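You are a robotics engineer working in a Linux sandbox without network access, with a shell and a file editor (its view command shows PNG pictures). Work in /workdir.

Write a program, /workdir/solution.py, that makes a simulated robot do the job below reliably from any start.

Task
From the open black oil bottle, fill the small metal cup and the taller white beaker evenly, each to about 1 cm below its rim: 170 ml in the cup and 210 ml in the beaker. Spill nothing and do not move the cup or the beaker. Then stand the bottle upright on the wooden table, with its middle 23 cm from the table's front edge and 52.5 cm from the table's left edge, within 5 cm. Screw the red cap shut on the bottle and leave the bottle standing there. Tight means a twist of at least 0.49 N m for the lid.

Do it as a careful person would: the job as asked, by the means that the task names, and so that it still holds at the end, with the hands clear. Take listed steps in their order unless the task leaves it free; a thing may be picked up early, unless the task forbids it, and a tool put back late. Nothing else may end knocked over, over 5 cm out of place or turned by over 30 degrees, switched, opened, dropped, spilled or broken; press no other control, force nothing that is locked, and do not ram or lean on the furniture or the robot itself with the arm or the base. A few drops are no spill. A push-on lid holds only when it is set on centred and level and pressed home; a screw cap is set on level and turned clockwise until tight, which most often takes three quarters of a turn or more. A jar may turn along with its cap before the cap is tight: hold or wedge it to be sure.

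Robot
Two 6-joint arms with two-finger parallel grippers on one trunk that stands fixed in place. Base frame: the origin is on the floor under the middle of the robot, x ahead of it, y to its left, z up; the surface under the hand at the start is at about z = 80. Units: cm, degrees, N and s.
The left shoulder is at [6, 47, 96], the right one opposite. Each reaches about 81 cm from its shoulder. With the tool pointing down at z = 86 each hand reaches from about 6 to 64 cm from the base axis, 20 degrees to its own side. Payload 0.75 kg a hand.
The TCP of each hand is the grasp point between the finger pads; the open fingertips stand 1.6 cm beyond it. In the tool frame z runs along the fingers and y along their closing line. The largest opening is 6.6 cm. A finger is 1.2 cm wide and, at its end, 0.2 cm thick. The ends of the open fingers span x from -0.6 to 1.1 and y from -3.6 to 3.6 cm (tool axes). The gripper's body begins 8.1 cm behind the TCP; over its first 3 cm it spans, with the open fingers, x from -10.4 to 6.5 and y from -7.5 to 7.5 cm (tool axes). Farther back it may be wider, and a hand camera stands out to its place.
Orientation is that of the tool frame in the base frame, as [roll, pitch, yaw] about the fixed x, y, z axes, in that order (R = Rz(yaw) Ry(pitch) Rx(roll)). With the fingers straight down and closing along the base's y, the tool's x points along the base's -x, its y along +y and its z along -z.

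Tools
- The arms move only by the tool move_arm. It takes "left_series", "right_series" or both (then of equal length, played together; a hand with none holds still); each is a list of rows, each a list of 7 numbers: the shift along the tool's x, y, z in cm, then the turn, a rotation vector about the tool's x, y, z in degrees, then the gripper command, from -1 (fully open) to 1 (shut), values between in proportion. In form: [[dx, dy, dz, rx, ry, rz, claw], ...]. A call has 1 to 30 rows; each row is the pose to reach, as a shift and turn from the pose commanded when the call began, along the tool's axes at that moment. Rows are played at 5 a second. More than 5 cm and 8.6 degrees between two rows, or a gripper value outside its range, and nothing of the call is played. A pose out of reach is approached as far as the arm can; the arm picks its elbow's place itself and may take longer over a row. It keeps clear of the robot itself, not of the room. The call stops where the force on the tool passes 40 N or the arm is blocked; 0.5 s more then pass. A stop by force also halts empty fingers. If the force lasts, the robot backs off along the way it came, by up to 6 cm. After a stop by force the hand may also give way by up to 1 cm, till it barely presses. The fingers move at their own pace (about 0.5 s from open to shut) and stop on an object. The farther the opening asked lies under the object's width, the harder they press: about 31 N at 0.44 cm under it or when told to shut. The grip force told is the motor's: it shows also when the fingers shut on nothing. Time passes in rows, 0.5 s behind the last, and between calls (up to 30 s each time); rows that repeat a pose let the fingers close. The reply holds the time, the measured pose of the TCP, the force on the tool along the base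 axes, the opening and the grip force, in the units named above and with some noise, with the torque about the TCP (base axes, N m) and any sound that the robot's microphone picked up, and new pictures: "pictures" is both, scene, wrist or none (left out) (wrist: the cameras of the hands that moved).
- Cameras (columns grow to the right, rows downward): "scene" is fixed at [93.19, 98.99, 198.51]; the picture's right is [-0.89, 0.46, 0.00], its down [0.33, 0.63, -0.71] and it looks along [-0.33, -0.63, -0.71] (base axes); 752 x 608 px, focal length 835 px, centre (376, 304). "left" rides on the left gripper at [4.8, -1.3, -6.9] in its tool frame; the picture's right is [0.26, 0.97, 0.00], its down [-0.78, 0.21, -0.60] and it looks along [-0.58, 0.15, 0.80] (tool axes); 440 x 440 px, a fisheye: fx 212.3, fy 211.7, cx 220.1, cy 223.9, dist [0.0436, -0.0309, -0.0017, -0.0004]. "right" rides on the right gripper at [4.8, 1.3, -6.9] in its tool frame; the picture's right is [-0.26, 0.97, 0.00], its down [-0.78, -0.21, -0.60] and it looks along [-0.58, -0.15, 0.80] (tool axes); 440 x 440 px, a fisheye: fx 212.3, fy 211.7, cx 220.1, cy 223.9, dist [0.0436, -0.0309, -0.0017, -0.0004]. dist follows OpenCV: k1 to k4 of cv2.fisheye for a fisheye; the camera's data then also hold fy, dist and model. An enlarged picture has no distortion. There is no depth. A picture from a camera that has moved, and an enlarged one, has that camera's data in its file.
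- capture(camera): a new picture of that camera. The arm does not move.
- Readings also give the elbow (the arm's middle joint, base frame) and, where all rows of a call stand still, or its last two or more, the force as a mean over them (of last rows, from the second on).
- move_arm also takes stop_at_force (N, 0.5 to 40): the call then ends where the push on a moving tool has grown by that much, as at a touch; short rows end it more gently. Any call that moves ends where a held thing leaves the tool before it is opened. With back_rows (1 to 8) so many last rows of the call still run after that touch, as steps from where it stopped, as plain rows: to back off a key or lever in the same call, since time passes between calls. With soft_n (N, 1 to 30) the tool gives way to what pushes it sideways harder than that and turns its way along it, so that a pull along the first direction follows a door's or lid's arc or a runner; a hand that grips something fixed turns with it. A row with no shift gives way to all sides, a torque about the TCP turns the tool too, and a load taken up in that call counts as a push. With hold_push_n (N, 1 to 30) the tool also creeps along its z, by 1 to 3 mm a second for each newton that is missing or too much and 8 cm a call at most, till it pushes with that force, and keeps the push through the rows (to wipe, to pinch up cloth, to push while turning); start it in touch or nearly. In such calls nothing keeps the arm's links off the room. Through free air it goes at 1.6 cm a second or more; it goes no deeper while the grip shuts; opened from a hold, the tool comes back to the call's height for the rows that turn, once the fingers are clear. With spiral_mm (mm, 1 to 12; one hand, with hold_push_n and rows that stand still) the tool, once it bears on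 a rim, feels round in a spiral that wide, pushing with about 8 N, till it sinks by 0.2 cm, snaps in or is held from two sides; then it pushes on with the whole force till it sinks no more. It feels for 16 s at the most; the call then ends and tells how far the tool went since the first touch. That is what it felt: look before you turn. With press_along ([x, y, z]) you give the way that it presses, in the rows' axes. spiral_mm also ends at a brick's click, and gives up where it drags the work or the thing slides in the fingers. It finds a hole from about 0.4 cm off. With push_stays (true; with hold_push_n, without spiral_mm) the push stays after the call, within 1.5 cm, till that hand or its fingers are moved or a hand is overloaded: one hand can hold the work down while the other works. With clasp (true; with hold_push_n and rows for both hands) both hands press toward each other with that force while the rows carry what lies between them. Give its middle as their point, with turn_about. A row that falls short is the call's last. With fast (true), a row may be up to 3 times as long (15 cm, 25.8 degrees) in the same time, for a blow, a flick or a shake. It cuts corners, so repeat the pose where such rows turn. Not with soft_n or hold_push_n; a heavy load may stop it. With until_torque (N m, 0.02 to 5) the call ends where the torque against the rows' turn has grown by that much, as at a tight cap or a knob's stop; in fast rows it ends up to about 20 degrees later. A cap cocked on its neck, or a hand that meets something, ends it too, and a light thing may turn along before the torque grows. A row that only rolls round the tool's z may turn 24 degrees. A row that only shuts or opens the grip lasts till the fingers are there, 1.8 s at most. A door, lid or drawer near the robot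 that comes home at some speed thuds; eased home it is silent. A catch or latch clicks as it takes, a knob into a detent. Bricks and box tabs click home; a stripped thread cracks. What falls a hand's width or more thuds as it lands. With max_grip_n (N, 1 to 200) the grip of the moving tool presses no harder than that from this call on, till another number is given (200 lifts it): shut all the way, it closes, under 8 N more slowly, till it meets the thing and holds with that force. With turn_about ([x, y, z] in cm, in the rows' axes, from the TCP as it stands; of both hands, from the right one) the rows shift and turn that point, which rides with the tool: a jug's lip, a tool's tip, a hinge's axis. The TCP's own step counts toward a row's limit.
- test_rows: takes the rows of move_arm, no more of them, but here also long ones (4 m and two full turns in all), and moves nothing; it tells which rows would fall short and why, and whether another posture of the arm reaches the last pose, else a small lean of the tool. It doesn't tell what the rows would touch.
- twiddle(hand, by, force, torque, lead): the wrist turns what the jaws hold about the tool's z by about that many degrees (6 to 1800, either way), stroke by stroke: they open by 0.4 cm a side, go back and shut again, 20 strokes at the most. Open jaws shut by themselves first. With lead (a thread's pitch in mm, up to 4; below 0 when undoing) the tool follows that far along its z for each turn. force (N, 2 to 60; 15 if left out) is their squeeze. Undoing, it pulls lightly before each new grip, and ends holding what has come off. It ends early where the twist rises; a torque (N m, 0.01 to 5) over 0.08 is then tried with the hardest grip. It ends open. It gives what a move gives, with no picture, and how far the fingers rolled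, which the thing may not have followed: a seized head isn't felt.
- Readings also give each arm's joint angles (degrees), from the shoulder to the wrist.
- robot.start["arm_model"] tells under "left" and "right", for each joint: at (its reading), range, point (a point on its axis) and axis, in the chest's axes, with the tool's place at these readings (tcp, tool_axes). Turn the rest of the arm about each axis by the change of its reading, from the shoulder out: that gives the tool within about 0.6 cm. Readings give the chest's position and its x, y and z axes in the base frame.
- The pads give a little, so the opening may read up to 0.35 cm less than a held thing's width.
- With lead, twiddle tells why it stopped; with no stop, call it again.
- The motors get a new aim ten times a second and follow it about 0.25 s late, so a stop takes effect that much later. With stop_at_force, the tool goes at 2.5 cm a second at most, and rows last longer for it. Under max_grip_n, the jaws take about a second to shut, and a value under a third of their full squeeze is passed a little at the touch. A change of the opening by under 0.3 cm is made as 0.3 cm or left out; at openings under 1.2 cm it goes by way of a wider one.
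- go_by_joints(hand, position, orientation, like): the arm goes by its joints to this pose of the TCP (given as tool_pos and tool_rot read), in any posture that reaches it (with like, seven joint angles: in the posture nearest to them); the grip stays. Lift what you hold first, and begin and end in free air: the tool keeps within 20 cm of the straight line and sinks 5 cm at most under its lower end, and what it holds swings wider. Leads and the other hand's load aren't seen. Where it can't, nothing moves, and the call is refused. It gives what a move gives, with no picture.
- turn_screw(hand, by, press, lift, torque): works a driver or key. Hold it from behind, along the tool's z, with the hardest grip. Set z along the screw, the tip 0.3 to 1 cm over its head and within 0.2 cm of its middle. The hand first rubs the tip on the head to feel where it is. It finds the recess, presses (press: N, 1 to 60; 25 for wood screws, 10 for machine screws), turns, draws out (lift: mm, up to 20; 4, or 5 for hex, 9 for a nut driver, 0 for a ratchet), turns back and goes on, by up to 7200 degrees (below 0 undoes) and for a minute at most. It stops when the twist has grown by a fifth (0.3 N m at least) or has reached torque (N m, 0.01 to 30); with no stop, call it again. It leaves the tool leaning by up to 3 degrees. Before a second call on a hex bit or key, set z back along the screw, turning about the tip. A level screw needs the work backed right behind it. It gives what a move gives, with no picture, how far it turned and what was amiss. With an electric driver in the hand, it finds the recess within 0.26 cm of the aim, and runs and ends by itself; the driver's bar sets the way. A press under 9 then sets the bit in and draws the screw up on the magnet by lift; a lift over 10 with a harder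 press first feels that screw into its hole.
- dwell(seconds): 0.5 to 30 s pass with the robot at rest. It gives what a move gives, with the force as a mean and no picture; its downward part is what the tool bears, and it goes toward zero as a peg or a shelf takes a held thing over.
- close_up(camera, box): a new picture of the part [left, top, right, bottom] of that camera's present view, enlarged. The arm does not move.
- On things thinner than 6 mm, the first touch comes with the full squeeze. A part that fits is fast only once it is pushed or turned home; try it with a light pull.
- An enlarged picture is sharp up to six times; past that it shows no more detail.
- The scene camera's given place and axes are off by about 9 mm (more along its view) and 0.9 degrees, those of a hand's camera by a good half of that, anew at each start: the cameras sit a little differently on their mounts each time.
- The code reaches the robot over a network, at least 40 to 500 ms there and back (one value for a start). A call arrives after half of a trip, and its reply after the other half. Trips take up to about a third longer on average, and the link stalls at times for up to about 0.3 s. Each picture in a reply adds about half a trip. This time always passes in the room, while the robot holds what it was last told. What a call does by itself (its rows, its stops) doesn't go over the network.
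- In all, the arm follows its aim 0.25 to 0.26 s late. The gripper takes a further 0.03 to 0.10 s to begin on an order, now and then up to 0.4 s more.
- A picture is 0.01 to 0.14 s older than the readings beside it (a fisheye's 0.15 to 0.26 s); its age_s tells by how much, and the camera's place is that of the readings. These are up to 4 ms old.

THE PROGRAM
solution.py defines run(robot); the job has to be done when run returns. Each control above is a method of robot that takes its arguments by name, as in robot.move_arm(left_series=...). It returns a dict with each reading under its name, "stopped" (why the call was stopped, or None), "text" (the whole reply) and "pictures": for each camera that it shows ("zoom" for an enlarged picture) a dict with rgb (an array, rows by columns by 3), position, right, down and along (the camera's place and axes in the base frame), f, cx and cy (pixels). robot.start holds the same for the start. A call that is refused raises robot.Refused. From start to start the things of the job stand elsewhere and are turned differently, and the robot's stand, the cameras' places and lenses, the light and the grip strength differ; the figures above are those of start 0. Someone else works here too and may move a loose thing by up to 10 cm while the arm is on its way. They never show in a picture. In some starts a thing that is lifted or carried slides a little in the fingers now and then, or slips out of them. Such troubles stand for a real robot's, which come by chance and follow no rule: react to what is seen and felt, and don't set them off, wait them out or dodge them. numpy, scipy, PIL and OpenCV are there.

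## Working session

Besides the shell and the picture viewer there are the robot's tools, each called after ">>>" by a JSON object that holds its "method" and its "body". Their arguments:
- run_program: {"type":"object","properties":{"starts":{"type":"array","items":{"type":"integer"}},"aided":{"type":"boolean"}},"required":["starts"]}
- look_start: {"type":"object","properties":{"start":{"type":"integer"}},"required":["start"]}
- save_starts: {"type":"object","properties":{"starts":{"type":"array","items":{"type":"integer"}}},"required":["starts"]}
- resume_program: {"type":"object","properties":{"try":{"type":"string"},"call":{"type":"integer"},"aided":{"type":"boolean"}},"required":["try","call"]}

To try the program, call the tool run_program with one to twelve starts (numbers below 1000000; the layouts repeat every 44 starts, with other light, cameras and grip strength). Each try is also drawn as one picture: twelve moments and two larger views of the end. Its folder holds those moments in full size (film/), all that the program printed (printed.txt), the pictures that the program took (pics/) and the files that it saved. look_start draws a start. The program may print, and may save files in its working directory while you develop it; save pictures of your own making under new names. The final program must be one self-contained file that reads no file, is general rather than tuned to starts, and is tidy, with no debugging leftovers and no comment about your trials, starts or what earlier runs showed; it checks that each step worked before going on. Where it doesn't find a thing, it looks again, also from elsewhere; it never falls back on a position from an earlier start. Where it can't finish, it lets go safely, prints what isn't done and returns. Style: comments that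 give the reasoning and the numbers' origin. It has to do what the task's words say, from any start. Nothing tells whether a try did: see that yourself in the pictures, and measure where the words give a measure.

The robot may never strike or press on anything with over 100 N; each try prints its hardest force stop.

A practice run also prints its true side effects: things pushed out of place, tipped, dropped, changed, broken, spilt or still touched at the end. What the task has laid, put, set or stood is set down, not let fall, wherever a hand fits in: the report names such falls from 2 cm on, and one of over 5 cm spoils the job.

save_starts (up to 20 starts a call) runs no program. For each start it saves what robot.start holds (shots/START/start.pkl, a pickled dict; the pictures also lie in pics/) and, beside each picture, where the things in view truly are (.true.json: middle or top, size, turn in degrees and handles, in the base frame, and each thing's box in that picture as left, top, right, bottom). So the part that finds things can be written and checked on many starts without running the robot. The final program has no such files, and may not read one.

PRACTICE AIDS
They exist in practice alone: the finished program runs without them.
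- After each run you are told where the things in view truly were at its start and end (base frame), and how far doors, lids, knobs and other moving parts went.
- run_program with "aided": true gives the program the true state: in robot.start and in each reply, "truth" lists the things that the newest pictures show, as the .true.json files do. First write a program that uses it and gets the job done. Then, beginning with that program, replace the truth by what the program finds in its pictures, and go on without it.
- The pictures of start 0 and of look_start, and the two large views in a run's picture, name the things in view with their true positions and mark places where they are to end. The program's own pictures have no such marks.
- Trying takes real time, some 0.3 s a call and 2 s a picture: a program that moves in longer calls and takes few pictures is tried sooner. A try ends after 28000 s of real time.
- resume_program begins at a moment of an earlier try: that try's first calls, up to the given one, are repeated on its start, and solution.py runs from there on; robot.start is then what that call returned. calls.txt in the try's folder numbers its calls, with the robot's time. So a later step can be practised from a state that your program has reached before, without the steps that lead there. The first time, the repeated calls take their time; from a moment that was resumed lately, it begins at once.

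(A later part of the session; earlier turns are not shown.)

```bash
cd /workdir && sed -n 1040,1560p solution.py
```

```text
    def __init__(self, name, shape, looks, boxes=None, balls=None, weight=0.0):
        self.name, self.shape, self.looks = name, shape, looks
        self.round = boxes is None
        self.boxes = boxes              # as an obstacle: (half length, half width, height) each
        self.balls, self.weight = balls, weight     # as a load
        self.T = None
        self.fallen = False             # whether it has slipped out of a hand

    @property
    def place(self):
        return self.T[:3, 3]

    @property
    def top(self):
        return apply(self.T, [0.0, 0.0, self.shape.height])

    def standing(self, T, shift, turn=0.0):
        """A node for it standing on the table near T."""
        return Node(T, (shift, shift, 0, 0, 0, turn if self.shape in (BOTTLE, LYING_CAP) else 0))

    def distance(self, points, T):
        p = (points - T[:3, 3]) @ T[:3, :3]
        if self.round:
            out = np.hypot(p[:, 0], p[:, 1]) - self.shape.high[1]
            return np.hypot(np.maximum(out, 0), np.maximum(p[:, 2] - self.shape.height, 0))
        return np.linalg.norm(np.maximum(np.abs(p)[:, None] - self.boxes, 0), axis=2).min(1)

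    def clearance(self, balls, T):
        return (self.distance(balls[:, :3], T) - balls[:, 3]).min()

    def corners(self, T=None):
        """Few points whose hull is nearly the thing."""
        rings = [r[::len(r) // 8] for r in self.shape.rings]
        return apply(self.T if T is None else T, np.concatenate(rings if self.round else rings[2::3]))


class Vessel(Thing):
    """inside is the height of its floor, and its inner radius at the floor and at the rim."""

    def __init__(self, name, shape, asked, inside):
        super().__init__(name, shape, looks_grey)
        self.floor, self.narrow, self.wide = inside
        # The job names a rounded volume and a level; by these measures they differ by 8 ml at most.
        self.wanted = (asked + self.volume(shape.height - 1.0)) / 2
        self.filled = 0.0               # ml
        self.dry = {}                   # its inner colour while empty, by camera

    def radius(self, z):
        return self.narrow + (self.wide - self.narrow) * (z - self.floor) / (self.shape.height - self.floor)

    def volume(self, z):
        r = self.radius(z)
        return math.pi * (z - self.floor) * (self.narrow ** 2 + self.narrow * r + r * r) / 3


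def candidates(view, thing, table):
    """Poses on the table where outline and colour speak for the thing, best first, with scores."""
    colours = (cv2.GaussianBlur(view.pixels, (0, 0), 1.0) + 3) / (wood_colour(view, table) + 3)
    likeness = np.where(view.hidden, 0.3, thing.looks(colours)).astype(np.float32)
    shape, found, step = thing.shape, [], 0.6
    tile = grid(np.arange(-7.2, 7.3, step), np.arange(-7.2, 7.3, step), 0.0).reshape(-1, 1, 3)
    for middle in apply(table, grid(np.arange(-22.5, 23, 15), np.arange(-45, 46, 15), 0.0)).reshape(-1, 3):
        ppcm = view.f[0] / np.linalg.norm(middle - view.T[:3, 3])
        inside = shape.middle + np.outer(np.linspace(-0.4, 0.45, 8), UP * shape.height)
        colour = sample(likeness, view.project(middle + tile + inside)).mean(1)
        spots = middle + tile[colour > 0.25]
        for yaw in [0.0] if thing.round else np.arange(0.0, 180.0, 10.0):
            if not len(spots):
                break
            T = pose(rot_z(yaw), middle)
            points, outward = shape.outline(apply(inverse(T), view.T[:3, 3]), 48)
            normal = unit(view.project(apply(T, points + 0.01 * outward)) - view.project(apply(T, points)))
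            uv = view.project(spots + points @ T[:3, :3].T)
            score = edge_score(view, shape.channels, uv, normal, 1, max(2, round(step * ppcm)))
            score += 0.4 * colour[colour > 0.25]
            found += [(score[k], pose(T[:3, :3], spots[k, 0])) for k in np.argsort(-score)[:40:4]]
    best = []
    for score, T in sorted(found, key=lambda f: -f[0]):
        if all(gap(T, other)[0] > 4.0 for _, other in best):
            best.append((score, T))
        if len(best) == 3:
            break
    return best


class Scene:
    """What is known of the table and its things. Its frame is the base frame as the scene camera
    sees it, which is a centimetre or two off; the arms are calibrated to that same frame."""

    def __init__(self, rig):
        self.rig = rig
        self.camera = self.table = None
        self.bottle = Thing("bottle", BOTTLE, looks_black, BOTTLE_BOXES, BOTTLE_BALLS, FULL_WEIGHT)
        self.cup = Vessel("cup", CUP, 170.0, (0.15, 2.67, 3.15))
        self.beaker = Vessel("beaker", BEAKER, 210.0, (0.3, 2.85, 3.19))
        self.cap = Thing("cap", CAP, looks_red, balls=CAP_BALLS)
        self.things = [self.bottle, self.cup, self.beaker, self.cap]
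        # Up to this tilt nothing runs out. The oil comes at about 86 degrees, so there is room for
        # a bottle that is 200 ml fuller.
        self.dry_tilt = 80.0
        self.cap_tried = False          # whether the cap may be on the bottle

    @property
    def neck(self):
        """The point on the table under the neck of the standing bottle, or None if it doesn't stand."""
        hand = self.rig.right
        if hand.held and hand.touching:     # the right hand steadies it
            return np.append(apply(hand.pose @ hand.grasp, NECK_TOP * UP)[:2], TABLE_Z)
        return self.bottle.place if self.bottle in self.standing() else None

    @property
    def capped(self):
        return self.cap in self.standing() and self.cap.place[2] > TABLE_Z + 10.0

    @property
    def goal(self):
        """23 cm from the table's front edge and 52.5 cm from its left one."""
        return self.table[:3, 3] + [23.0 - TABLE_DEPTH / 2, TABLE_WIDTH / 2 - 52.5, 0.0]

    def standing(self):
        """The things whose place is known and that no hand holds."""
        return [t for t in self.things if t.T is not None and all(h.held is not t for h in self.rig.hands)]

    def hide_arms(self, view, but=None, loads=True):
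        for hand in self.rig.hands:
            if hand.held and loads:
                hide_shape(view, hand.held.shape, hand.pose @ hand.grasp, 3)
            balls = body_balls(hand.kin, hand.joints, hand.opening)
            if hand.side == view.camera:
                hide_fingers(view, hand.pose, hand.opening)
                balls = balls[:7]
            if but is not None:         # only what is nearer than this point can hide it
                eye = view.T[:3, 3]
                balls = balls[np.linalg.norm(balls[:, :3] - eye, axis=1) < np.linalg.norm(but - eye) + 4]
            hide_balls(view, balls, 0.3 if hand.fixes else 2.0)

    def hide_things(self, view, behind, T):
        """Hides the things that stand between the camera and the thing behind, at pose T."""
        eye = view.T[:3, 3]
        for thing in self.standing():
            nearer = np.linalg.norm((thing.place - eye)[:2]) < np.linalg.norm((T[:3, 3] - eye)[:2])
            if thing is not behind and nearer and gap(thing.T, T)[0] > 3.5:
                hide_shape(view, thing.shape, thing.T)

    def view(self, hand=None):
        """A new picture from the scene camera or a hand's, with the arms marked as hidden."""
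        view = self.rig.look(hand.side if hand else "scene")
        if hand:
            view.T = hand.pose @ hand.mount
        elif self.camera is not None:
            view.T = self.camera
        self.hide_arms(view)
        return view

    def find_table(self):
        """Fits the table and the scene camera's pose to the table's edges."""
        view = self.view()
        rough = rough_table(view)
        if rough is None:
            return False
        # The camera is off by 0.9 cm, more along its view, and 0.9 degrees; the table stands square.
        camera = Node(view.given, (0.55, 0.55, 1.4, 0.55, 0.55, 0.55), axes=view.given[:3, :3])
        table = Node(rough, (2, 2, 0, 0, 0, 0.3))
        sight = Sight(view, camera, TABLE, table, 0.1, 300)
        search([sight], [camera, table])
        refine([sight], [camera, table])
        if sight.match < 0.7 or sight.shown < 0.4:
            return False
        self.camera, self.table = camera.T, table.T
        return True

    def fit(self, view, thing, T, shift=0.6, turn=6.0):
        """Fits a standing thing near T to a picture. Returns its pose and the sight."""
        node = thing.standing(T, shift, turn)
        sight = Sight(view, Node(view.T), thing.shape, node, 0.05 if thing.round else 0.12)
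        ppcm = view.f[0] / np.linalg.norm(T[:3, 3] - view.T[:3, 3])
        search([sight], [node], max(1, round(ppcm / 8)), (5, 5, 3, 3, 2), 500)
        refine([sight], [node])
        return node.T, sight

    def close_view(self, view, thing, T, margin=0.25):
        near = self.rig.zoom(view, thing.corners(T), margin)
        self.hide_arms(near, apply(T, thing.shape.middle))
        self.hide_things(near, thing, T)
        return near

    def is_there(self, view, thing):
        """Whether a picture shows the thing where it was last seen; None if too little is in view."""
        view = view.copy()
        self.hide_things(view, thing, thing.T)
        node = thing.standing(thing.T, 0.15, 1.0)
        sight = Sight(view, Node(view.T), thing.shape, node, 0.05 if thing.round else 0.12)
        refine([sight], [node], (1.5, 1.0, 1.0))
        if sight.shown < 0.4:
            return None
        return sight.match > 0.55 and gap(node.T, thing.T)[0] < 0.5

    def fit_fallen_cap(self, view, T):
        """Like fit, for a cap that may rest on either end or on its side; it sets the cap's shape.
        These can have the same outline, but not the same rim round the end that faces the camera."""
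        cap, fits = self.cap, []
        for cap.shape, yaw in [(CAP, 0)] + [(LYING_CAP, yaw) for yaw in range(0, 180, 30)]:
            F, sight = self.fit(view, cap, pose(rot_z(yaw), T[:3, 3]), 1.0, 12.0)
            mouth, top = (apply(F, cap.shape.rings[i]) for i in (0, -1))
            top_shows = (top - mouth).mean(0) @ (view.T[:3, 3] - top.mean(0)) > 0
            end = top if top_shows else mouth
            radii = [0.9, 1.15, 1.4, 1.8, 1.87]     # three on its face and two on its rim
            rings = view.project(end.mean(0) + np.multiply.outer(radii, unit(end - end.mean(0))))
            along = unit(np.roll(rings[-1], 1, 0) - np.roll(rings[-1], -1, 0))
            rim = edge_score(view, COLOUR, rings[-1], along[:, ::-1] * [1, -1], 2, 3)
            # An open end has under 0.72 of its rim's red, a closed one over 0.97.
            red, seen = sample(view.pixels, rings)[..., 0], view.usable(rings).all(0)
            is_open = seen.any() and np.median(red[:3, seen]) < 0.85 * np.median(red[3:, seen])
            fits.append((sight.match + rim, F, sight, is_open == top_shows))
        _, T, sight, reverse = max(fits, key=lambda fit: fit[0])
        cap.shape = FLIPPED_CAP if reverse and sight.shape is CAP else sight.shape
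        if reverse:
            T = turned(T, 180.0 * UP, apply(T, cap.shape.middle))
        return T, sight

    def find(self, view, thing):
        """Seeks a thing anywhere on the table and confirms it in an enlarged picture."""
        free = view.copy()
        for other in self.standing():
            if other is not thing:
                hide_shape(free, other.shape, other.T, 1)
        fallen = thing is self.cap and thing.fallen
        if fallen:
            thing.shape = CAP
        places = candidates(free, thing, self.table)
        if thing is self.cap and self.neck is not None and (self.cap_tried or fallen):
            if red_area(view, self.neck + NECK_TOP * UP) > 2.5:
                places.insert(0, (1.0, pose(None, self.neck + SEATED * UP)))
        for score, T in places:
            if score < 0.6 or any(o is not thing and gap(o.T, T)[0] < 4.0 for o in self.standing()):
                continue
            near = self.close_view(view, thing, T)
            T, sight = self.fit_fallen_cap(near, T) if fallen else self.fit(near, thing, T)
            if sight.match < 0.6 or sight.shown < 0.5:
                continue
            if thing in (self.cup, self.beaker):    # they look alike but for 1.5 cm of height
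                twin = self.cup if thing is self.beaker else self.beaker
                if self.fit(near, twin, T, 1.2)[1].match > sight.match:
                    continue
            thing.T = T
            return True
        return False

    def update(self, view=None):
        """Checks that the standing things are where they were, and seeks those that aren't.
        Returns the things that are no longer where they were."""
        view = view or self.view()
        doubted = {t: t.T for t in self.standing() if self.is_there(view, t) is False}
        for thing in doubted:
            thing.T = None
        for thing in self.things:
            if thing.T is None:
                self.find(view, thing)
        return [t for t, T in doubted.items() if t.T is None or gap(t.T, T)[0] > 0.5
                or abs(wrap(azimuth(t.T[:3, 0]) - azimuth(T[:3, 0]), 180)) > 4.0]

    def track(self, hand, view, steady=0.0):
        """Corrects a hand's grasp by a picture of what it holds. The thing can slide along the pads
        and swing about the closing line; across the pads only the arm's own small error remains."""
        tool, thing = hand.pose, hand.held
        across = 0.05 if hand.side == view.camera else 0.25
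        pads = apply(inverse(hand.taken), PADS)
        node = Node(tool @ hand.taken, (0.7, across, 0.7, 0, 5.0, 0), pads, tool[:3, :3])
        node.x = hand.slide.copy()
        shape, slack = (HELD_CAP, 0.03) if thing is self.cap else (BOTTLE, 0.1)
        sight = Sight(view, Node(view.T), shape, node, slack)
        refine([sight], [node])
        if sight.match < 0.6:
            ppcm = view.f[0] / np.linalg.norm(tool[:3, 3] - view.T[:3, 3])
            search([sight], [node], max(1, round(ppcm / 8)), (9, 9, 5, 5, 3, 3, 2), 800)
            refine([sight], [node])
        if sight.match < 0.45 or sight.shown < 0.15:
            return False
        # Within the scatter of single fits, the estimate is only nudged.
        moved = np.linalg.norm(apply(node.T, thing.shape.height * UP)
                               - apply(tool @ hand.grasp, thing.shape.height * UP))
        node.x = hand.slide + (node.x - hand.slide) * (0.25 if moved < steady else 1.0)
        hand.slide, hand.grasp = node.x, inverse(tool) @ node.T
        return True

    def fit_mount(self, hand):
        """Finds how the hand's camera truly sits (off by some 0.5 cm) from the fingers' edges."""
        view = self.rig.look(hand.side)
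        camera = Node(hand.mount, (0.45, 0.35, 0.45, 0.3, 0.3, 0.3))
        sight = Sight(view, camera, finger_edges(hand.opening), Node(np.eye(4)), 0.02)
        search([sight], [camera], 1, (17, 17, 9, 9, 5, 5, 3, 3, 2, 2))
        refine([sight], [camera])
        if sight.match > 0.6:
            hand.mount = camera.T
        return sight.match > 0.6

    def fix(self, hand):
        """Calibrates an arm by what its camera sees of the table and the things."""
        view = self.view(hand)
        shift, turn = (0.7, 1.2) if hand.fixes else (1.5, 3.0)
        camera = Node(view.T, (shift,) * 3 + (turn,) * 3)
        table = Node(self.table, (0.4, 0.4, 0, 0, 0, 0.2))
        sights = [Sight(view, camera, TABLE, table, 0.1, 200)]
        for thing in self.standing():
            own = view.copy()
            self.hide_things(own, thing, thing.T)
            sights.append(Sight(own, camera, thing.shape, thing.standing(thing.T, 0.15, 1.5),
                                0.05 if thing.round else 0.12, 40 if thing is self.cap else 100))
        nodes = [camera] + [s.thing for s in sights]
        search(sights, nodes, 1, (17, 17, 9, 9, 5, 5, 3, 3, 2, 2)[2 if hand.fixes else 0:])
        covariance = refine(sights, nodes)[:6, :6] * np.outer(camera.spread, camera.spread)
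        seen = [s for s in sights if s.shown > 0.25]
        if len(seen) < 2 or np.mean([s.match for s in seen]) < 0.6:
            return False
        hand.add_fix(camera.T, covariance)
        return True


# ---------------------------------------------------------------------------------------------
# Ways through the room
# ---------------------------------------------------------------------------------------------

PLATFORM_X, PLATFORM_Z = 18.5, 83.8     # front edge and top of the robot's own platform
JOINT_WEIGHTS = np.array([1.6, 1.6, 1.2, 0.6, 0.8, 0.4])    # roughly how far each joint throws the hand


def effort(a, b):
    return float(np.linalg.norm((b - a) * JOINT_WEIGHTS))


def between(a, b, step=4.0):
    """Postures from just after a up to b, on a straight line of the joints."""
    n = max(1, math.ceil(np.abs((b - a) * JOINT_WEIGHTS).max() / step))
    return [a + (b - a) * (i + 1) / n for i in range(n)]


class Space:
    """The room as one arm meets it. load is a thing in the fingers with its pose in the tool's frame.
    places puts things elsewhere (None: out of the way), and other replaces the other arm's balls."""

    def __init__(self, scene, hand, opening=FULL_OPENING, load=None, places=None, other=None):
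        self.kin, self.opening, self.load = hand.kin, opening, load
        self.weight = load[0].weight if load else 0.0
        self.places = {t: t.T for t in scene.standing()} | (places or {})
        self.places = {t: T for t, T in self.places.items() if T is not None}
        self.other = scene.rig.other(hand).balls() if other is None else other
        # A thing that hasn't been found might stand anywhere.
        self.floor = TABLE_Z + max([0.0] + [t.shape.height for t in scene.things[:3] if t.T is None])
        self.back = scene.table[0, 3] + TABLE_DEPTH / 2 + 8.0       # a wall stands behind the table

    def balls(self, q):
        balls = body_balls(self.kin, q, self.opening)[2:]
        if self.load:
            thing, grasp = self.load
            return np.concatenate([balls, placed(self.kin.chain(q)[2] @ grasp, thing.balls)])
        return balls

    def gaps(self, balls):
        """The distance of each ball from everything in the way."""
        p = balls[:, :3]
        foot = np.hypot(*(p[:, :2] - self.kin.shoulder[:2]).T)
        base = np.hypot(np.maximum(foot - 9.0, 0), np.maximum(p[:, 2] - 100.0, 0))
        over = p[:, 2] - self.floor
        base[:3] = over[:3] = np.inf    # the upper arm stays by its base
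        d = [over, self.back - p[:, 0], p[:, 0] + 12.0, base,
             np.hypot(np.maximum(p[:, 0] - PLATFORM_X, 0), np.maximum(p[:, 2] - PLATFORM_Z, 0))]
        d += [thing.distance(p, T) for thing, T in self.places.items()]
        if len(self.other):
            d.append((cdist(p, self.other[:, :3]) - self.other[:, 3]).min(1) - 1.0)
        return np.min(d, axis=0) - balls[:, 3]

    def way_up(self, q):
        """Postures that raise the arm from the shoulder until it is over any thing not yet found."""
        way = [q]
        while self.floor > TABLE_Z and way[-1][1] > self.kin.low[1] + 5.0:
            balls = self.balls(way[-1])[3:]
            if (balls[:, 2] - balls[:, 3]).min() > self.floor + 1.0:
                break
            way.append(way[-1] - [0, 2.0, 0, 0, 0, 0])
        return way[1:]

    def nearest_thing(self, q):
        balls = self.balls(q)
        return min((t.clearance(balls, T) for t, T in self.places.items()), default=np.inf)

    def room(self, q):
        balls = self.balls(q)
        own = (cdist(balls[12:, :3], balls[:4, :3]) - balls[12:, 3:] - balls[:4, 3]).min()
        return min(self.gaps(balls).min(), own)

    def overload(self, q):
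        return self.kin.burden(q, self.weight) - EASY_BURDEN

    def strain(self, path):
        """What a path's grade loses by coming near the limit of the shoulder's strength."""
        return 3.0 * max(0.0, max(map(self.overload, path)) + 0.05)

    def paths(self, poses, need, margin=3.0):
        """Each way for the arm to follow the poses with need cm of room and margin degrees from its
        limits, with a grade up to 1 for how much it has of both and how little it is strained."""
        for q in self.kin.solve(poses[0]):
            path = self.kin.follow(q, poses)
            if path and (spare := min(map(self.kin.margin, path))) > margin:
                if (room := min(map(self.room, path))) > need:
                    yield path, min(1.0, spare / 20.0, room / 3.5) - self.strain(path)

    def allows(self, q, need):
        if min((q - self.kin.low).min(), (self.kin.high - q).min()) < 1.0:
            return False
        if self.load and self.load[0].shape is BOTTLE:  # open: it stays within 25 degrees of upright
            if (self.kin.chain(q)[2] @ self.load[1])[2, 2] < 0.9:
                return False
        return self.room(q) >= need

    def stopovers(self, a, b, count):
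        """Postures to go by: the tool between both ends, but higher and scattered."""
        rng, A, B = np.random.default_rng(0), self.kin.chain(a)[2], self.kin.chain(b)[2]
        for i in range(count):
            t = rng.choice([0.0, 1.0, rng.uniform()])
            T = shifted(blend(A, B, t), [*rng.normal(0, 2 + 12 * i / count, 2), rng.uniform(0, 25)])
            T = turned(T, [0, 0, rng.normal(0, 40 * i / count)], T[:3, 3])
            yield from self.kin.solve(T)
            if not self.load:
                yield a + t * (b - a) + rng.normal([0, -25, 0, 0, 0, 0], [10, 15, 20, 20, 20, 20])

    def route(self, a, b, need=3.0, count=60):
        """Postures from a to b that keep need cm from everything (less near an end that has less),
        or None. Shortest way over scattered stopovers; a leg is checked only when it is wanted."""
        ends = [(self.kin.chain(q)[2][:3, 3], self.room(q)) for q in (a, b)]
        heaviest = max(0.0, self.overload(a), self.overload(b)) + 0.02

        def free(q):
            tool = self.kin.chain(q)[2][:3, 3]
            rooms = [room - 0.2 + 0.15 * np.linalg.norm(tool - p) for p, room in ends]
            return self.overload(q) < heaviest and self.allows(q, min([need] + rooms))

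        if all(map(free, between(a, b))):
            return between(a, b)
        nodes = np.array([a, b] + [q for q in self.stopovers(a, b, count) if free(q)])
        cost = cdist(*[nodes * JOINT_WEIGHTS] * 2) + 5.0
        cost[0, 1] = cost[1, 0] = np.inf
        checked = set()
        for _ in range(3 * count):
            length, before = dijkstra(cost, indices=1, return_predecessors=True)
            if not np.isfinite(length[0]):
                break
            way = [0]
            while way[-1] != 1:
                way.append(before[way[-1]])
            for i, j in zip(way, way[1:]):
                if (i, j) not in checked and not all(map(free, between(nodes[i], nodes[j]))):
                    cost[i, j] = cost[j, i] = np.inf
                    break
                checked.add((i, j))
            else:
                return [q for i, j in zip(way, way[1:]) for q in between(nodes[i], nodes[j])]
        return None


def in_sight(eye, points, balls):
    """The share of the points that no ball hides from the eye."""
    to, at = points - eye, balls[:, :3] - eye
    along = np.clip(to @ at.T / (to * to).sum(1)[:, None], 0.0, 1.0)
    miss = np.linalg.norm(along[..., None] * to[:, None] - at, axis=2)
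    return float((miss > balls[:, 3]).all(1).mean())


# ---------------------------------------------------------------------------------------------
# Choosing grasps and postures. The right arm pours and holds the bottle, since the cup and the
# beaker stand on its side; the left one brings the cap.
# ---------------------------------------------------------------------------------------------

PADS = np.array([0.3, 0.0, 1.0])    # where the fingers bear on a thing, in the tool's frame
BODY_WIDTH, NECK_WIDTH, CAP_WIDTH = 5.75, 3.3, 3.85     # as the opening reads on them
# Holds across the bottle's flat sides, as (pitch, height): over its middle, so that its weight
# doesn't twist it in the fingers, and high enough for the hand to clear the table while pouring.
BODY_HOLDS = [(10.0, 11.0), (0.0, 12.5), (20.0, 12.5)]
# Leaning, the hand reaches farther than straight down; under 38 degrees its camera meets the table.
CAP_PITCHES = (55.0, 45.0, 65.0, 38.0)
# These lie a quarter turn apart, and at both the gripper's body just clears the table.
TIP_PITCHES = (40.0, 130.0)
# With the elbow's reading under this, the joints' friction passes for a force of 40 N and stops the arm.
BENT_ELBOW = 41.0
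NOBODY = np.zeros((0, 4))


class Grasp:
    """A way to take a thing: tool is the hand's pose in the thing's frame, and the hand comes in
    along the thing-frame vector entry."""

    def __init__(self, az, pitch, height, width, entry=None):
        R = tool_axes(az, pitch)
        self.hold, self.width = (pitch, height), width
        self.tool = pose(R, height * UP - R @ PADS)
        self.entry = 7.0 * R[:, 2] - UP if entry is None else entry

    def poses(self, T, lift=4.0):
        """From the lifted pose down to the grasp and out again."""
        at = T @ self.tool
        return [shifted(at, lift * UP), at] + line(at, shifted(at, -T[:3, :3] @ self.entry), 4.0)

    def clears(self, thing):
        return thing.clearance(placed(self.tool, GRIPPER_BALLS), np.eye(4)) > 0.0


def body_grasps(holds):
    return [Grasp(az, pitch, height, BODY_WIDTH, 10.5 * heading(az) - UP)
            for pitch, height in holds for az in (0.0, 180.0)]


def neck_grasps():
    return [Grasp(az, pitch, 20.7, NECK_WIDTH) for pitch in (50.0, 30.0) for az in range(0, 360, 20)]


def cap_grasps(pitch):
    return [Grasp(az, pitch, CAP_HOLD, CAP_WIDTH) for az in range(0, 360, 15)]


def tip_grasps(shape):
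    """The grasps with which a fallen cap's top comes up when the hand changes its pitch."""
```

```bash
cd /workdir && sed -n 1560,2080p solution.py
```

```text
    """The grasps with which a fallen cap's top comes up when the hand changes its pitch."""
    if shape is LYING_CAP:
        return [Grasp(az, pitch, shape.middle[2], CAP_WIDTH) for az, pitch in zip((0, 180), TIP_PITCHES)]
    return [grasp for pitch in TIP_PITCHES for grasp in cap_grasps(pitch)]


def reachable(scene, hand, thing, T, grasps, other=None):
    """(grade, grasp, postures along its poses) for the grasps that fit a thing at T, best first."""
    space = Space(scene, hand, places={thing: None}, other=other)
    space.weight, found = thing.weight, []
    if thing is scene.cap:      # the fingertips and the camera must come close to the table
        space.floor = TABLE_Z - 3.0
    for grasp in grasps:
        if grasp.clears(thing):
            found += [(grade - effort(hand.joints, path[-1]) / 1000, grasp, path)
                      for path, grade in space.paths(grasp.poses(T), 1.2)]
    return sorted(found, key=lambda f: -f[0])


class Pour:
    """The bottle tilted over a flat side, its lip above a vessel and its stream toward azimuth way.
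    side says which flat side goes down."""

    TILTS = np.arange(0.0, 116.0, 5.0)
    SHORT = 0.7     # the stream lands 0.3 to 1.3 cm ahead of the lip at the flow used here

    def __init__(self, vessel, way, side):
        self.top, self.way, self.side = vessel.top, way, side
        self.heights = self.path = self.strain = None

    def bottle(self, tilt, height):
        R = rot_z(self.way) @ rot_y(tilt) @ rot_z(-90.0 * self.side)
        lip = self.top + height * UP - self.SHORT * heading(self.way)
        return pose(R, lip - R @ [0.0, 1.55 * self.side, NECK_TOP])

    def poses(self, space):
        """The hand's poses at TILTS, with the lip as low as leaves room around hand and bottle."""
        thing, grasp = space.load
        balls = np.concatenate([placed(inverse(grasp), hand_balls(BODY_WIDTH)), thing.balls])
        height, heights = 2.5, []
        for tilt in self.TILTS[::-1]:
            need = np.interp(tilt, [45.0, 80.0], [4.0, 1.7])    # more while the move is fast
            for _ in range(25):
                lack = need - space.gaps(placed(self.bottle(tilt, height), balls)).min()
                if lack < 0.05:
                    break
                height += max(lack, 0.2)
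            heights.append(height)
        # Upward steps are spread over the tilts before them, which keeps the path smooth.
        heights = np.array(heights[::-1])
        self.heights = np.maximum(heights, ndimage.uniform_filter1d(heights, 3, mode="nearest"))
        return [self.bottle(t, h) @ inverse(grasp) for t, h in zip(self.TILTS, self.heights)]

    def posture(self, tilt):
        return np.array([np.interp(tilt, self.TILTS, column) for column in np.array(self.path).T])

    def seen_from(self, eye, space):
        """How much shows of the far wall where the level will stand, and of the bottle's shoulders."""
        top = self.top
        if eye[2] - top[2] < 0.55 * np.linalg.norm((eye - top)[:2]):     # too flat to look in
            return 0.0
        far = azimuth(top - eye)
        wall = np.array([top + 3.0 * heading(far + a) - UP for a in range(-70, 71, 10)])
        shares = []
        for tilt in (80.0, 100.0):
            q = self.posture(tilt)
            arm = body_balls(space.kin, q, BODY_WIDTH)
            B = space.kin.chain(q)[2] @ space.load[1]
            neck = apply(B, [[-5, 0, 15], [-3, 0, 18], [0, 0, 19], [0, 0, 21], [3, 0, 18], [5, 0, 15]])
            shares += [in_sight(eye, wall, np.concatenate([arm, placed(B, BOTTLE_BALLS)]) + [0, 0, 0, 0.4]),
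                       in_sight(eye, neck, arm)]
        return min(shares)


def pours(scene, vessel, grasp, poured=0.0):
    """(grade, pour, share the scene camera sees) for the ways to pour into a vessel, best first;
    poured is how much will have left the bottle by then."""
    hand, found = scene.rig.right, []
    space = Space(scene, hand, BODY_WIDTH, (scene.bottle, grasp), {scene.bottle: None}, NOBODY)
    space.weight -= OIL_DENSITY * poured
    for way in np.arange(0.0, 360.0, 7.5):
        for side in (1, -1):
            trial = Pour(vessel, way, side)
            if not hand.kin.solve(trial.bottle(90.0, 3.0) @ inverse(grasp)):
                continue
            poses = trial.poses(space)
            drop = np.interp(85.0, Pour.TILTS, trial.heights)
            for path, _ in space.paths(poses, 1.2) if drop < 6.0 else []:
                pour = copy.copy(trial)
                pour.path, pour.strain = path, space.strain(path)
                seen = pour.seen_from(scene.camera[:3, 3], space)
                spare = min(map(hand.kin.margin, path))
                grade = min(1.0, spare / 15.0) + min(seen, 0.7) - 0.15 * drop - 2.0 * pour.strain
                found.append((grade - effort(hand.joints, path[0]) / 1000, pour, seen))
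    return sorted(found, key=lambda f: -f[0])


def cap_hold(place, az, pitch):
    """The hand's pose with the pads on a cap that sits on the bottle standing at place."""
    return shifted(Grasp(az, pitch, SEATED + CAP_HOLD, CAP_WIDTH).tool, place)


def best_stroke(scene, place, pitch, holder):
    """The widest clockwise stroke of the left hand round a bottle standing at place, as its
    postures 7.5 degrees apart; holder is the right arm's balls."""
    hand = scene.rig.left
    space = Space(scene, hand, FULL_OPENING, places={scene.bottle: None, scene.cap: None}, other=holder)
    middle, best = azimuth(place - hand.kin.shoulder), []
    for branch in (0, 1):
        run = []
        for az in middle + np.arange(75.0, -76.0, -7.5):
            T = cap_hold(place, az, pitch)
            # It must also reach 4 cm higher, where it comes from and goes to.
            q, above = hand.kin.solve(T), hand.kin.solve(shifted(T, 4.0 * UP))
            if q and above and hand.kin.margin(q[branch]) > 4.0 and space.room(q[branch]) > 1.0:
                joined = run and np.abs(q[branch] - run[-1]).max() < 25.0
                run = (run if joined else []) + [q[branch]]
            else:
                run = []
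            best = max(best, run, key=len)
    while len(best) > 6 and min(best[0][2], best[-1][2]) < BENT_ELBOW:
        best = best[1:] if best[0][2] < best[-1][2] else best[:-1]
    spare = max(0, len(best) - 12) // 2     # 90 degrees are enough; keep the middle
    return best[spare:spare + 13]


class Stand:
    """A way to stand the bottle: its pose, the right arm's postures down to it, and the pitch with
    which the left hand then brings the cap. It keeps one pitch from the table to the neck, so
    that the cap arrives level."""

    def __init__(self, T, path, pitch):
        self.T, self.path, self.pitch = T, path, pitch


def set_downs(scene, grasp, place):
    """(grade, the bottle's pose, postures down to it) for standing the held bottle at a place."""
    hand, found = scene.rig.right, []
    space = Space(scene, hand, places={scene.bottle: None, scene.cap: None}, other=NOBODY)
    back = unit(inverse(grasp)[:3, 2] * [1, 1, 0])
    for yaw in np.arange(0.0, 360.0, 7.5):
        B = pose(rot_z(yaw), place)
        at, balls = B @ inverse(grasp), placed(B, BOTTLE_BALLS)
        if all(t.clearance(balls, T) > 1.5 for t, T in space.places.items()):
            out = shifted(at, UP - 9.0 * B[:3, :3] @ back)
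            poses = [shifted(at, 11.0 * UP), shifted(at, 4.0 * UP), at, blend(at, out, 0.5), out]
            found += [(grade - effort(hand.joints, path[0]) / 1000, B, path[:3])
                      for path, grade in space.paths(poses, 1.2, 1.0)]
    return sorted(found, key=lambda f: -f[0])


def stands(scene, grasp, pitches):
    """(grade up to 1, stand) for standing the bottle so that the right hand can keep hold while the
    left screws the cap on; best first. The places lie within 3.3 cm of the goal, of the 5 allowed,
    and the nearest good one ends the search."""
    kin, found = scene.rig.right.kin, []
    inward = azimuth(kin.shoulder - scene.goal)
    for off in (0.0, 1.2, 2.3, 3.3):
        cost = 0.02 * off ** 2
        for place in [scene.goal + off * heading(inward + a) for a in range(0, 360, 45 if off else 360)]:
            usable = [pitch for pitch in pitches if len(best_stroke(scene, place, pitch, NOBODY)) > 4]
            for grade, B, path in set_downs(scene, grasp, place) if usable else []:
                if found and min(grade + 0.5, 1.0) - cost < max(f[0] for f in found) - 0.1:
                    break
                holder = body_balls(kin, path[-1], BODY_WIDTH)
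                for pitch in usable:
                    span = 7.5 * (len(best_stroke(scene, place, pitch, holder)) - 1)
                    if span >= 30.0:
                        ease = min(grade + 0.5, span / 60.0, 1.0) - cost
                        found.append((ease, Stand(B, path, pitch)))
                        if ease > 0.95 - cost:
                            return sorted(found, key=lambda f: -f[0])
        if found and max(f[0] for f in found) > 0.85 - cost:
            break
    return sorted(found, key=lambda f: -f[0])


def pouring_order(scene):
    """The cup first, unless it stands so far out that the full bottle would strain the shoulder."""
    options = pours(scene, scene.cup, inverse(body_grasps(BODY_HOLDS)[0].tool))
    easy = options and options[0][1].strain < 0.1
    return [scene.cup, scene.beaker] if easy else [scene.beaker, scene.cup]


def hold_grade(scene, hold, vessels):
    """How well the right hand can pour into the vessels and stand the bottle with this hold."""
    grasp = inverse(body_grasps([hold])[0].tool)
    plans = [pours(scene, vessel, grasp, sum(v.wanted - v.filled for v in vessels[:i]))
             for i, vessel in enumerate(vessels)] + [stands(scene, grasp, CAP_PITCHES)]
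    return min(min(options[0][0], 1.0) if options else -9.0 for options in plans)


def handovers(scene, holds):
    """(grade, hand, grasp, postures, new pose) for setting the bottle where the right hand can take
    it by the body; best first. It is carried just above the table, so the way must be free."""
    rig, bottle = scene.rig, scene.bottle
    grasps = [(hand, *way) for hand in rig.hands if not hand.held for way in
              reachable(scene, hand, bottle, bottle.T, body_grasps(BODY_HOLDS[:1]) + neck_grasps(), NOBODY)]
    others, targets = [t for t in scene.standing() if t is not bottle], []
    yaw = azimuth(bottle.T[:3, 0])
    for place in bottle.place + grid(range(-25, 26, 5), range(-20, 21, 5), 0.0).reshape(-1, 3):
        if (np.abs(place - scene.table[:3, 3])[:2] < [TABLE_DEPTH / 2 - 9, TABLE_WIDTH / 2 - 9]).all():
            for skew in (-60, -30, 0, 30, 60):
                turn = wrap(azimuth(place - rig.right.kin.shoulder) + skew - yaw, 180.0)
                cost = np.linalg.norm(place - bottle.place) / 40 + abs(turn) / 200
                targets.append((cost, pose(rot_z(yaw + turn), place)))
    found = []
    for cost, B in sorted(targets, key=lambda t: t[0]):
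        if found and 2.0 - cost < found[0][0]:
            break
        way = [bottle.T] + line(bottle.T, B, 3.0, 10.0)
        rooms = [min([9.0] + [t.clearance(placed(T, BOTTLE_BALLS), t.T) for t in others]) for T in way]
        if rooms[-1] < 2.5 or min(rooms) < min(2.0, rooms[0] - 0.3):
            continue
        takes = reachable(scene, rig.right, bottle, B, body_grasps(holds), NOBODY)
        for hand, grade, grasp, path in grasps if takes else []:
            poses = [shifted(T, 1.5 * UP) @ grasp.tool for T in way] + grasp.poses(B)[1:]
            carry = hand.kin.follow(path[1], poses)
            if carry is None or (spare := min(map(hand.kin.margin, carry))) < 3.0:
                continue
            # A bottle that slides a little is still held by its body, but not by its neck.
            grade = min(grade + 0.3, spare / 12.0, 0.8) + 0.2 * (grasp.width == BODY_WIDTH)
            grade += min(takes[0][0] + 0.2, 1.0) - cost
            # The bottle's filling is known to some 70 g only, which is 0.07 of burden.
            burden = rig.right.kin.burden(takes[0][2][0], bottle.weight) + 0.07
            grade -= 4.0 * max(0.0, burden - EASY_BURDEN)
            space = Space(scene, hand, places={bottle: None}, other=NOBODY)
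            space.weight = bottle.weight
            if space.strain(carry) > max(0.15, space.strain(carry[:1]) + 0.03):
                continue
            if (not found or grade > found[0][0] - 0.1) and min(map(space.room, carry)) > 1.5:
                found = sorted(found + [(grade, hand, grasp, path, B)], key=lambda f: -f[0])
    return found


# ---------------------------------------------------------------------------------------------
# Going, looking, taking and setting down
# ---------------------------------------------------------------------------------------------

def attempt(step, *arguments, tries=8):
    """Does a step, anew after each setback. A step plans from whatever state it finds."""
    for _ in range(tries):
        try:
            return step(*arguments)
        except Setback as setback:
            why = setback
    raise Unfinished(str(why))


def watch(scene, view=None):
    if moved := scene.update(view):
        raise Setback(f"the {moved[0].name} is not where it was")


def go_along(hand, path, **options):
    stopped = hand.go(path, **options)
    check_hold(hand)
    if stopped:
        raise Setback(f"the {hand.side} arm stopped: {stopped}")
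    if gap(hand.pose, hand.kin.chain(path[-1])[2])[0] > 4.0:
        raise Setback(f"the {hand.side} arm doesn't get where it should go")


def travel(scene, hand, postures):
    """Goes to the first of the postures to which there is a way, and returns its number. Things
    may be moved meanwhile, so it looks after each leg, and legs are short near the things."""
    space = Space(scene, hand, hand.opening, hand.held and (hand.held, hand.grasp))
    if way := space.way_up(hand.joints):    # a lost thing may stand right beside the hand
        hand.synchronise()
        go_along(hand, way, speed=8.0)
    for number, goal in enumerate(postures):
        if way := space.route(hand.joints, goal):
            break
    else:
        raise Setback(f"the {hand.side} arm finds no way")
    hand.touching = False
    while way:
        hand.synchronise()
        tools = np.array([hand.kin.chain(q)[2][:3, 3] for q in [hand.joints] + way])
        length = np.cumsum(np.linalg.norm(np.diff(tools, axis=0), axis=1))
        near = np.array([space.nearest_thing(q) for q in way]) < 10.0
        n = max(1, int(np.argmax(np.append((length > 14.0) & near, True))))
        go_along(hand, way[:n])
        way = way[n:]
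        watch(scene)
    return number


def park(scene, hand, rather=None):
    """Takes a hand, with what it holds, to its own side, where it hides least from the scene camera;
    or, if that hides little more, to the point where it would rather be."""
    space, options = Space(scene, hand, hand.opening, hand.held and (hand.held, hand.grasp)), []
    spots = apply(scene.table, grid([-22, 0, 20], [-35, -20, -5, 10], 3.0)).reshape(-1, 3)
    things = [apply(t.T, t.shape.middle) for t in scene.standing()]
    sights = np.array([*spots, *things, scene.goal + 20.0 * UP])
    for outward in (-20.0, 5.0, 30.0):
        az = outward * np.sign(hand.kin.shoulder[1])
        R = rot_z(az - azimuth(hand.pose[:3, 2])) @ hand.pose[:3, :3] if hand.held else tool_axes(az, 70.0)
        high = hand.kin.shoulder + 27.0 * heading(az) + 40.0 * UP + hand.kin.hand * R[:, 2]
        for place, bonus in [(high, 0.0)] + ([] if rather is None else [(rather, 0.1)]):
            for (q,), _ in space.paths([pose(R, place)], 2.0):
                seen = in_sight(scene.camera[:3, 3], sights, space.balls(q))
                options.append((seen + bonus - abs(outward - 5.0) / 500 - effort(hand.joints, q) / 5000, q))
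    postures = [q for _, q in sorted(options, key=lambda o: -o[0])]
    if not postures or effort(hand.joints, postures[0]) > 10.0:
        travel(scene, hand, postures)


def lookouts(scene, hand, target, other=None):
    """(grade, posture) from which a hand's camera has a point in view beyond the fingers."""
    space, found = Space(scene, hand, other=other), []
    for pitch, distance in ((75, 30), (60, 22), (60, 34), (45, 28), (45, 42), (36, 36), (36, 50), (45, 54)):
        for skew in (0, -20, 20, -40, 40, -70, 70):
            R = tool_axes(azimuth(target - hand.kin.shoulder) + skew, pitch)
            found += [(grade - effort(hand.joints, q) / 500 - max(0, distance - 34) / 50, q)
                      for (q,), grade in space.paths([pose(R, target - distance * R[:, 2])], 4.0)]
    return sorted(found, key=lambda f: -f[0])


def look_at(scene, hand, target):
    """Takes a hand to where it sees a point, and calibrates it there. Returns whether it could."""
    postures = [q for _, q in lookouts(scene, hand, target)[:4]]
    if postures:
        travel(scene, hand, postures)
    return bool(postures) and scene.fix(hand)


def locate(scene, needed):
    """Sees to it that the places of the needed things are known: by the scene camera, then with
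    the arms out of its way, then by the hands' cameras from several sides."""
    def lost():
        return [t for t in needed if t.T is None]

    scene.update()
    hands = [h for h in scene.rig.hands[::-1] if not h.touching]
    for hand in hands:
        if lost():
            park(scene, hand)
    spots = apply(scene.table, [[-18, 5, 0], [-15, -25, 0], [10, -20, 0], [8, 8, 0]])
    for hand in hands:
        if lost() and not hand.held:
            for spot in spots:
                if lost() and look_at(scene, hand, spot):
                    scene.update(scene.view(hand))
            park(scene, hand)
    if lost():
        raise Unfinished(f"the {lost()[0].name} is not to be seen standing on the table")


def survey(scene):
    """Finds the table and the things, and calibrates the arms."""
    rig = scene.rig
    for hand in rig.hands:
        hand.synchronise((0.0, 4.0, 8.0))
        any(scene.fit_mount(hand) for _ in range(3))
    if not scene.find_table():      # the arms may hide it: draw them up and back
        for hand in rig.hands:
            hand.jump(np.array([0.0, -35.0, 100.0, 0.0, 90.0, 0.0]))
        if not scene.find_table():
            raise Unfinished("the table is not to be seen")
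    scene.update()
    for hand in rig.hands:
        spots = (scene.goal + [0, y, 0] for y in (0.0, -15.0, 15.0))
        if not scene.fix(hand) and not any(attempt(look_at, scene, hand, spot) for spot in spots):
            raise Unfinished(f"the {hand.side} hand's camera doesn't make out the table")


def sight(scene, hand, thing):
    """Where a standing thing is by the hand's own camera, which is what counts for that hand."""
    scene.fix(hand)
    view = scene.view(hand)
    if thing.round:
        view = scene.close_view(view, thing, thing.T, 0.6)
    else:
        scene.hide_things(view, thing, thing.T)
    T, seen = scene.fit(view, thing, thing.T, 0.5, 2.5)
    if seen.match < 0.5 or seen.shown < 0.25 or gap(T, thing.T)[0] > 1.5:
        thing.T = None
        raise Setback(f"the {hand.side} hand doesn't see the {thing.name} where it was")
    return T


def lift_height(hand, q):
    """How high to lift a thing off the table. What the shoulder can't lift is only eased, and slides."""
    return np.interp(hand.kin.burden(q, hand.load) - EASY_BURDEN, [0.0, 0.08], [2.0, 0.5])


def take(scene, hand, thing, ways, lift=True):
    """Takes a standing thing by the first of the ways (grade, grasp, postures) that can be reached,
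    and lifts it a little. Returns the grasp."""
    if hand.claw != OPEN:
        hand.grip(OPEN, 2)
    grasp = ways[travel(scene, hand, [path[-1] for _, _, path in ways])][1]
    T = sight(scene, hand, thing)
    at, entry = T @ grasp.tool, T[:3, :3] @ grasp.entry
    hand.settle(shifted(at, -0.8 * entry))
    watch(scene)
    stopped = hand.move(at, speed=5.0) or hand.settle(at, 0.2)
    if not stopped:
        hand.grip(SHUT, 4)
    if stopped or abs(hand.opening - grasp.width) > 0.45:
        release(hand, entry)
        thing.T = None
        raise Setback(f"the fingers did not close well on the {thing.name}")
    # Closing centres the thing between the pads and squares it to them; the rest stays as it was.
    off = inverse(hand.pose) @ at
    hand.hold(thing, pose(rot_y(vec_of(off[:3, :3])[1]), off[:3, 3] * [1, 0, 1]) @ inverse(grasp.tool))
    if lift:
        height = lift_height(hand, hand.joints)
        for _ in range(5):      # near its limit the shoulder lifts slowly, and its effort may stop the arm
            hand.move(shifted(at, height * UP), speed=3.0)
            if hand.pose[2, 3] > at[2, 3] + height - 0.7:
                break
    check_hold(hand)
    return grasp


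def check_hold(hand):
    if hand.held and hand.opening < hand.width - 0.6:
        thing = hand.let_go()
        thing.T, thing.fallen = None, True
        raise Setback(f"the {thing.name} slipped out of the fingers")


def check_grasp(scene, hand):
    """Looks how the held thing lies in the fingers now."""
    check_hold(hand)
    T = hand.pose @ hand.grasp
    view = scene.rig.zoom(scene.view(), hand.held.corners(T), 0.15)
    scene.hide_arms(view, apply(T, hand.held.shape.middle), loads=False)
    scene.hide_things(view, hand.held, T)
    scene.track(hand, view)


def release(hand, entry=None):
    """Opens the hand and draws it back, the way it came in or else along its fingers."""
    hand.touching = True
    here = hand.pose
    hand.let_go()
    entry = 9.0 * here[:3, 2] - UP if entry is None else entry
    out = hand.kin.follow(hand.joints, line(here, shifted(here, -entry), 1.0))
    out = out or hand.kin.follow(hand.joints, line(here, shifted(here, 5.0 * UP), 1.0))
    if out:
        hand.drive(out, speed=5.0)
    hand.touching = False


def set_down(hand, T):
    """Stands the held thing at T, from a little above it, and opens the hand."""
    thing, above = hand.held, shifted(T @ inverse(hand.grasp), 1.2 * UP)
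    hand.move(above, speed=5.0)
    hand.settle(above, 0.3)
    check_hold(hand)
    sunk = hand.lower(above, 4.0, 0.9)
    if sunk > 3.8:
        hand.touching = False
        raise Setback(f"the {thing.name} doesn't meet the table")
    hand.let_go()
    thing.T = T


def put_down(scene, hand, near, suits=lambda T: True):
    """Stands what a hand holds on the free spot of the table that is nearest to a point, in a pose
    that suits."""
    thing = hand.held
    space = Space(scene, hand, hand.opening, (thing, hand.grasp))
    spots = apply(scene.table, grid(np.arange(-22, 23, 5.5), np.arange(-44, 45, 5.5), 0.0)).reshape(-1, 3)
    for place in sorted([near, *spots], key=lambda p: np.linalg.norm(p - near)):
        options = []
        for T in (pose(rot_z(yaw), place) for yaw in range(0, 360, 20)):
            poses = [shifted(T, height * UP) @ inverse(hand.grasp) for height in (8.0, 3.0)]
            options += [(grade - effort(hand.joints, path[0]) / 1000, T, path[0])
                        for path, grade in space.paths(poses, 2.0)]
        if options := sorted((o for o in options if o[0] > 0.3 and suits(o[1])), key=lambda o: -o[0])[:4]:
            T = options[travel(scene, hand, [q for _, _, q in options])][1]
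            if thing is scene.bottle:
                check_grasp(scene, hand)
            set_down(hand, T)
            release(hand)
            return
    raise Unfinished(f"there is no free spot for the {thing.name}")


def shift_bottle(scene, grade, hand, grasp, path, B):
    """Takes the bottle by a grasp and sets it at the pose B."""
    bottle = scene.bottle
    park(scene, scene.rig.other(hand))
    take(scene, hand, bottle, [(grade, grasp, path)])
    for _ in range(6):      # at full reach the joints' friction can pass for a touch and stop the arm
        tools = [shifted(T, (TABLE_Z - T[2, 3]) * UP) @ inverse(hand.grasp)
                 for T in line(hand.pose @ hand.grasp, B, 1.0, 2.0)]
        low = hand.kin.follow(hand.joints, tools) or []
        lifted = [shifted(T, lift_height(hand, q) * UP) for T, q in zip(tools, low)]
        carry = hand.kin.follow(hand.joints, lifted)
        if not carry or not hand.drive(carry, speed=6.0, spin=20.0):
            break
    check_grasp(scene, hand)
    here = hand.pose @ hand.grasp
    B = pose(rot_z(azimuth(here[:3, 0])), [*here[:2, 3], TABLE_Z])
    set_down(hand, B)
    release(hand, B[:3, :3] @ grasp.entry)
    if hand is scene.rig.left:
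        park(scene, hand)


def hold_bottle(scene, vessels):
    """Gets the bottle into the right hand, by a hold that serves for these vessels and for standing it."""
    left, hand, bottle = scene.rig.left, scene.rig.right, scene.bottle
    for carrier in scene.rig.hands:
        check_hold(carrier)
        if carrier.held is bottle:
            slid, swung = gap(inverse(carrier.taken), inverse(carrier.grasp))
            if carrier is left or abs(carrier.width - BODY_WIDTH) > 0.45 or slid > 2.5 or swung > 15.0:
                put_down(scene, carrier, bottle.place)
    for shifts in range(4):
        if hand.held:
            return
        locate(scene, [bottle, scene.cup, scene.beaker])
        grades = {hold: hold_grade(scene, hold, vessels) for hold in BODY_HOLDS}
        holds = [hold for hold in BODY_HOLDS if grades[hold] > max(-2.0, max(grades.values()) - 0.2)]
        if not holds:
```

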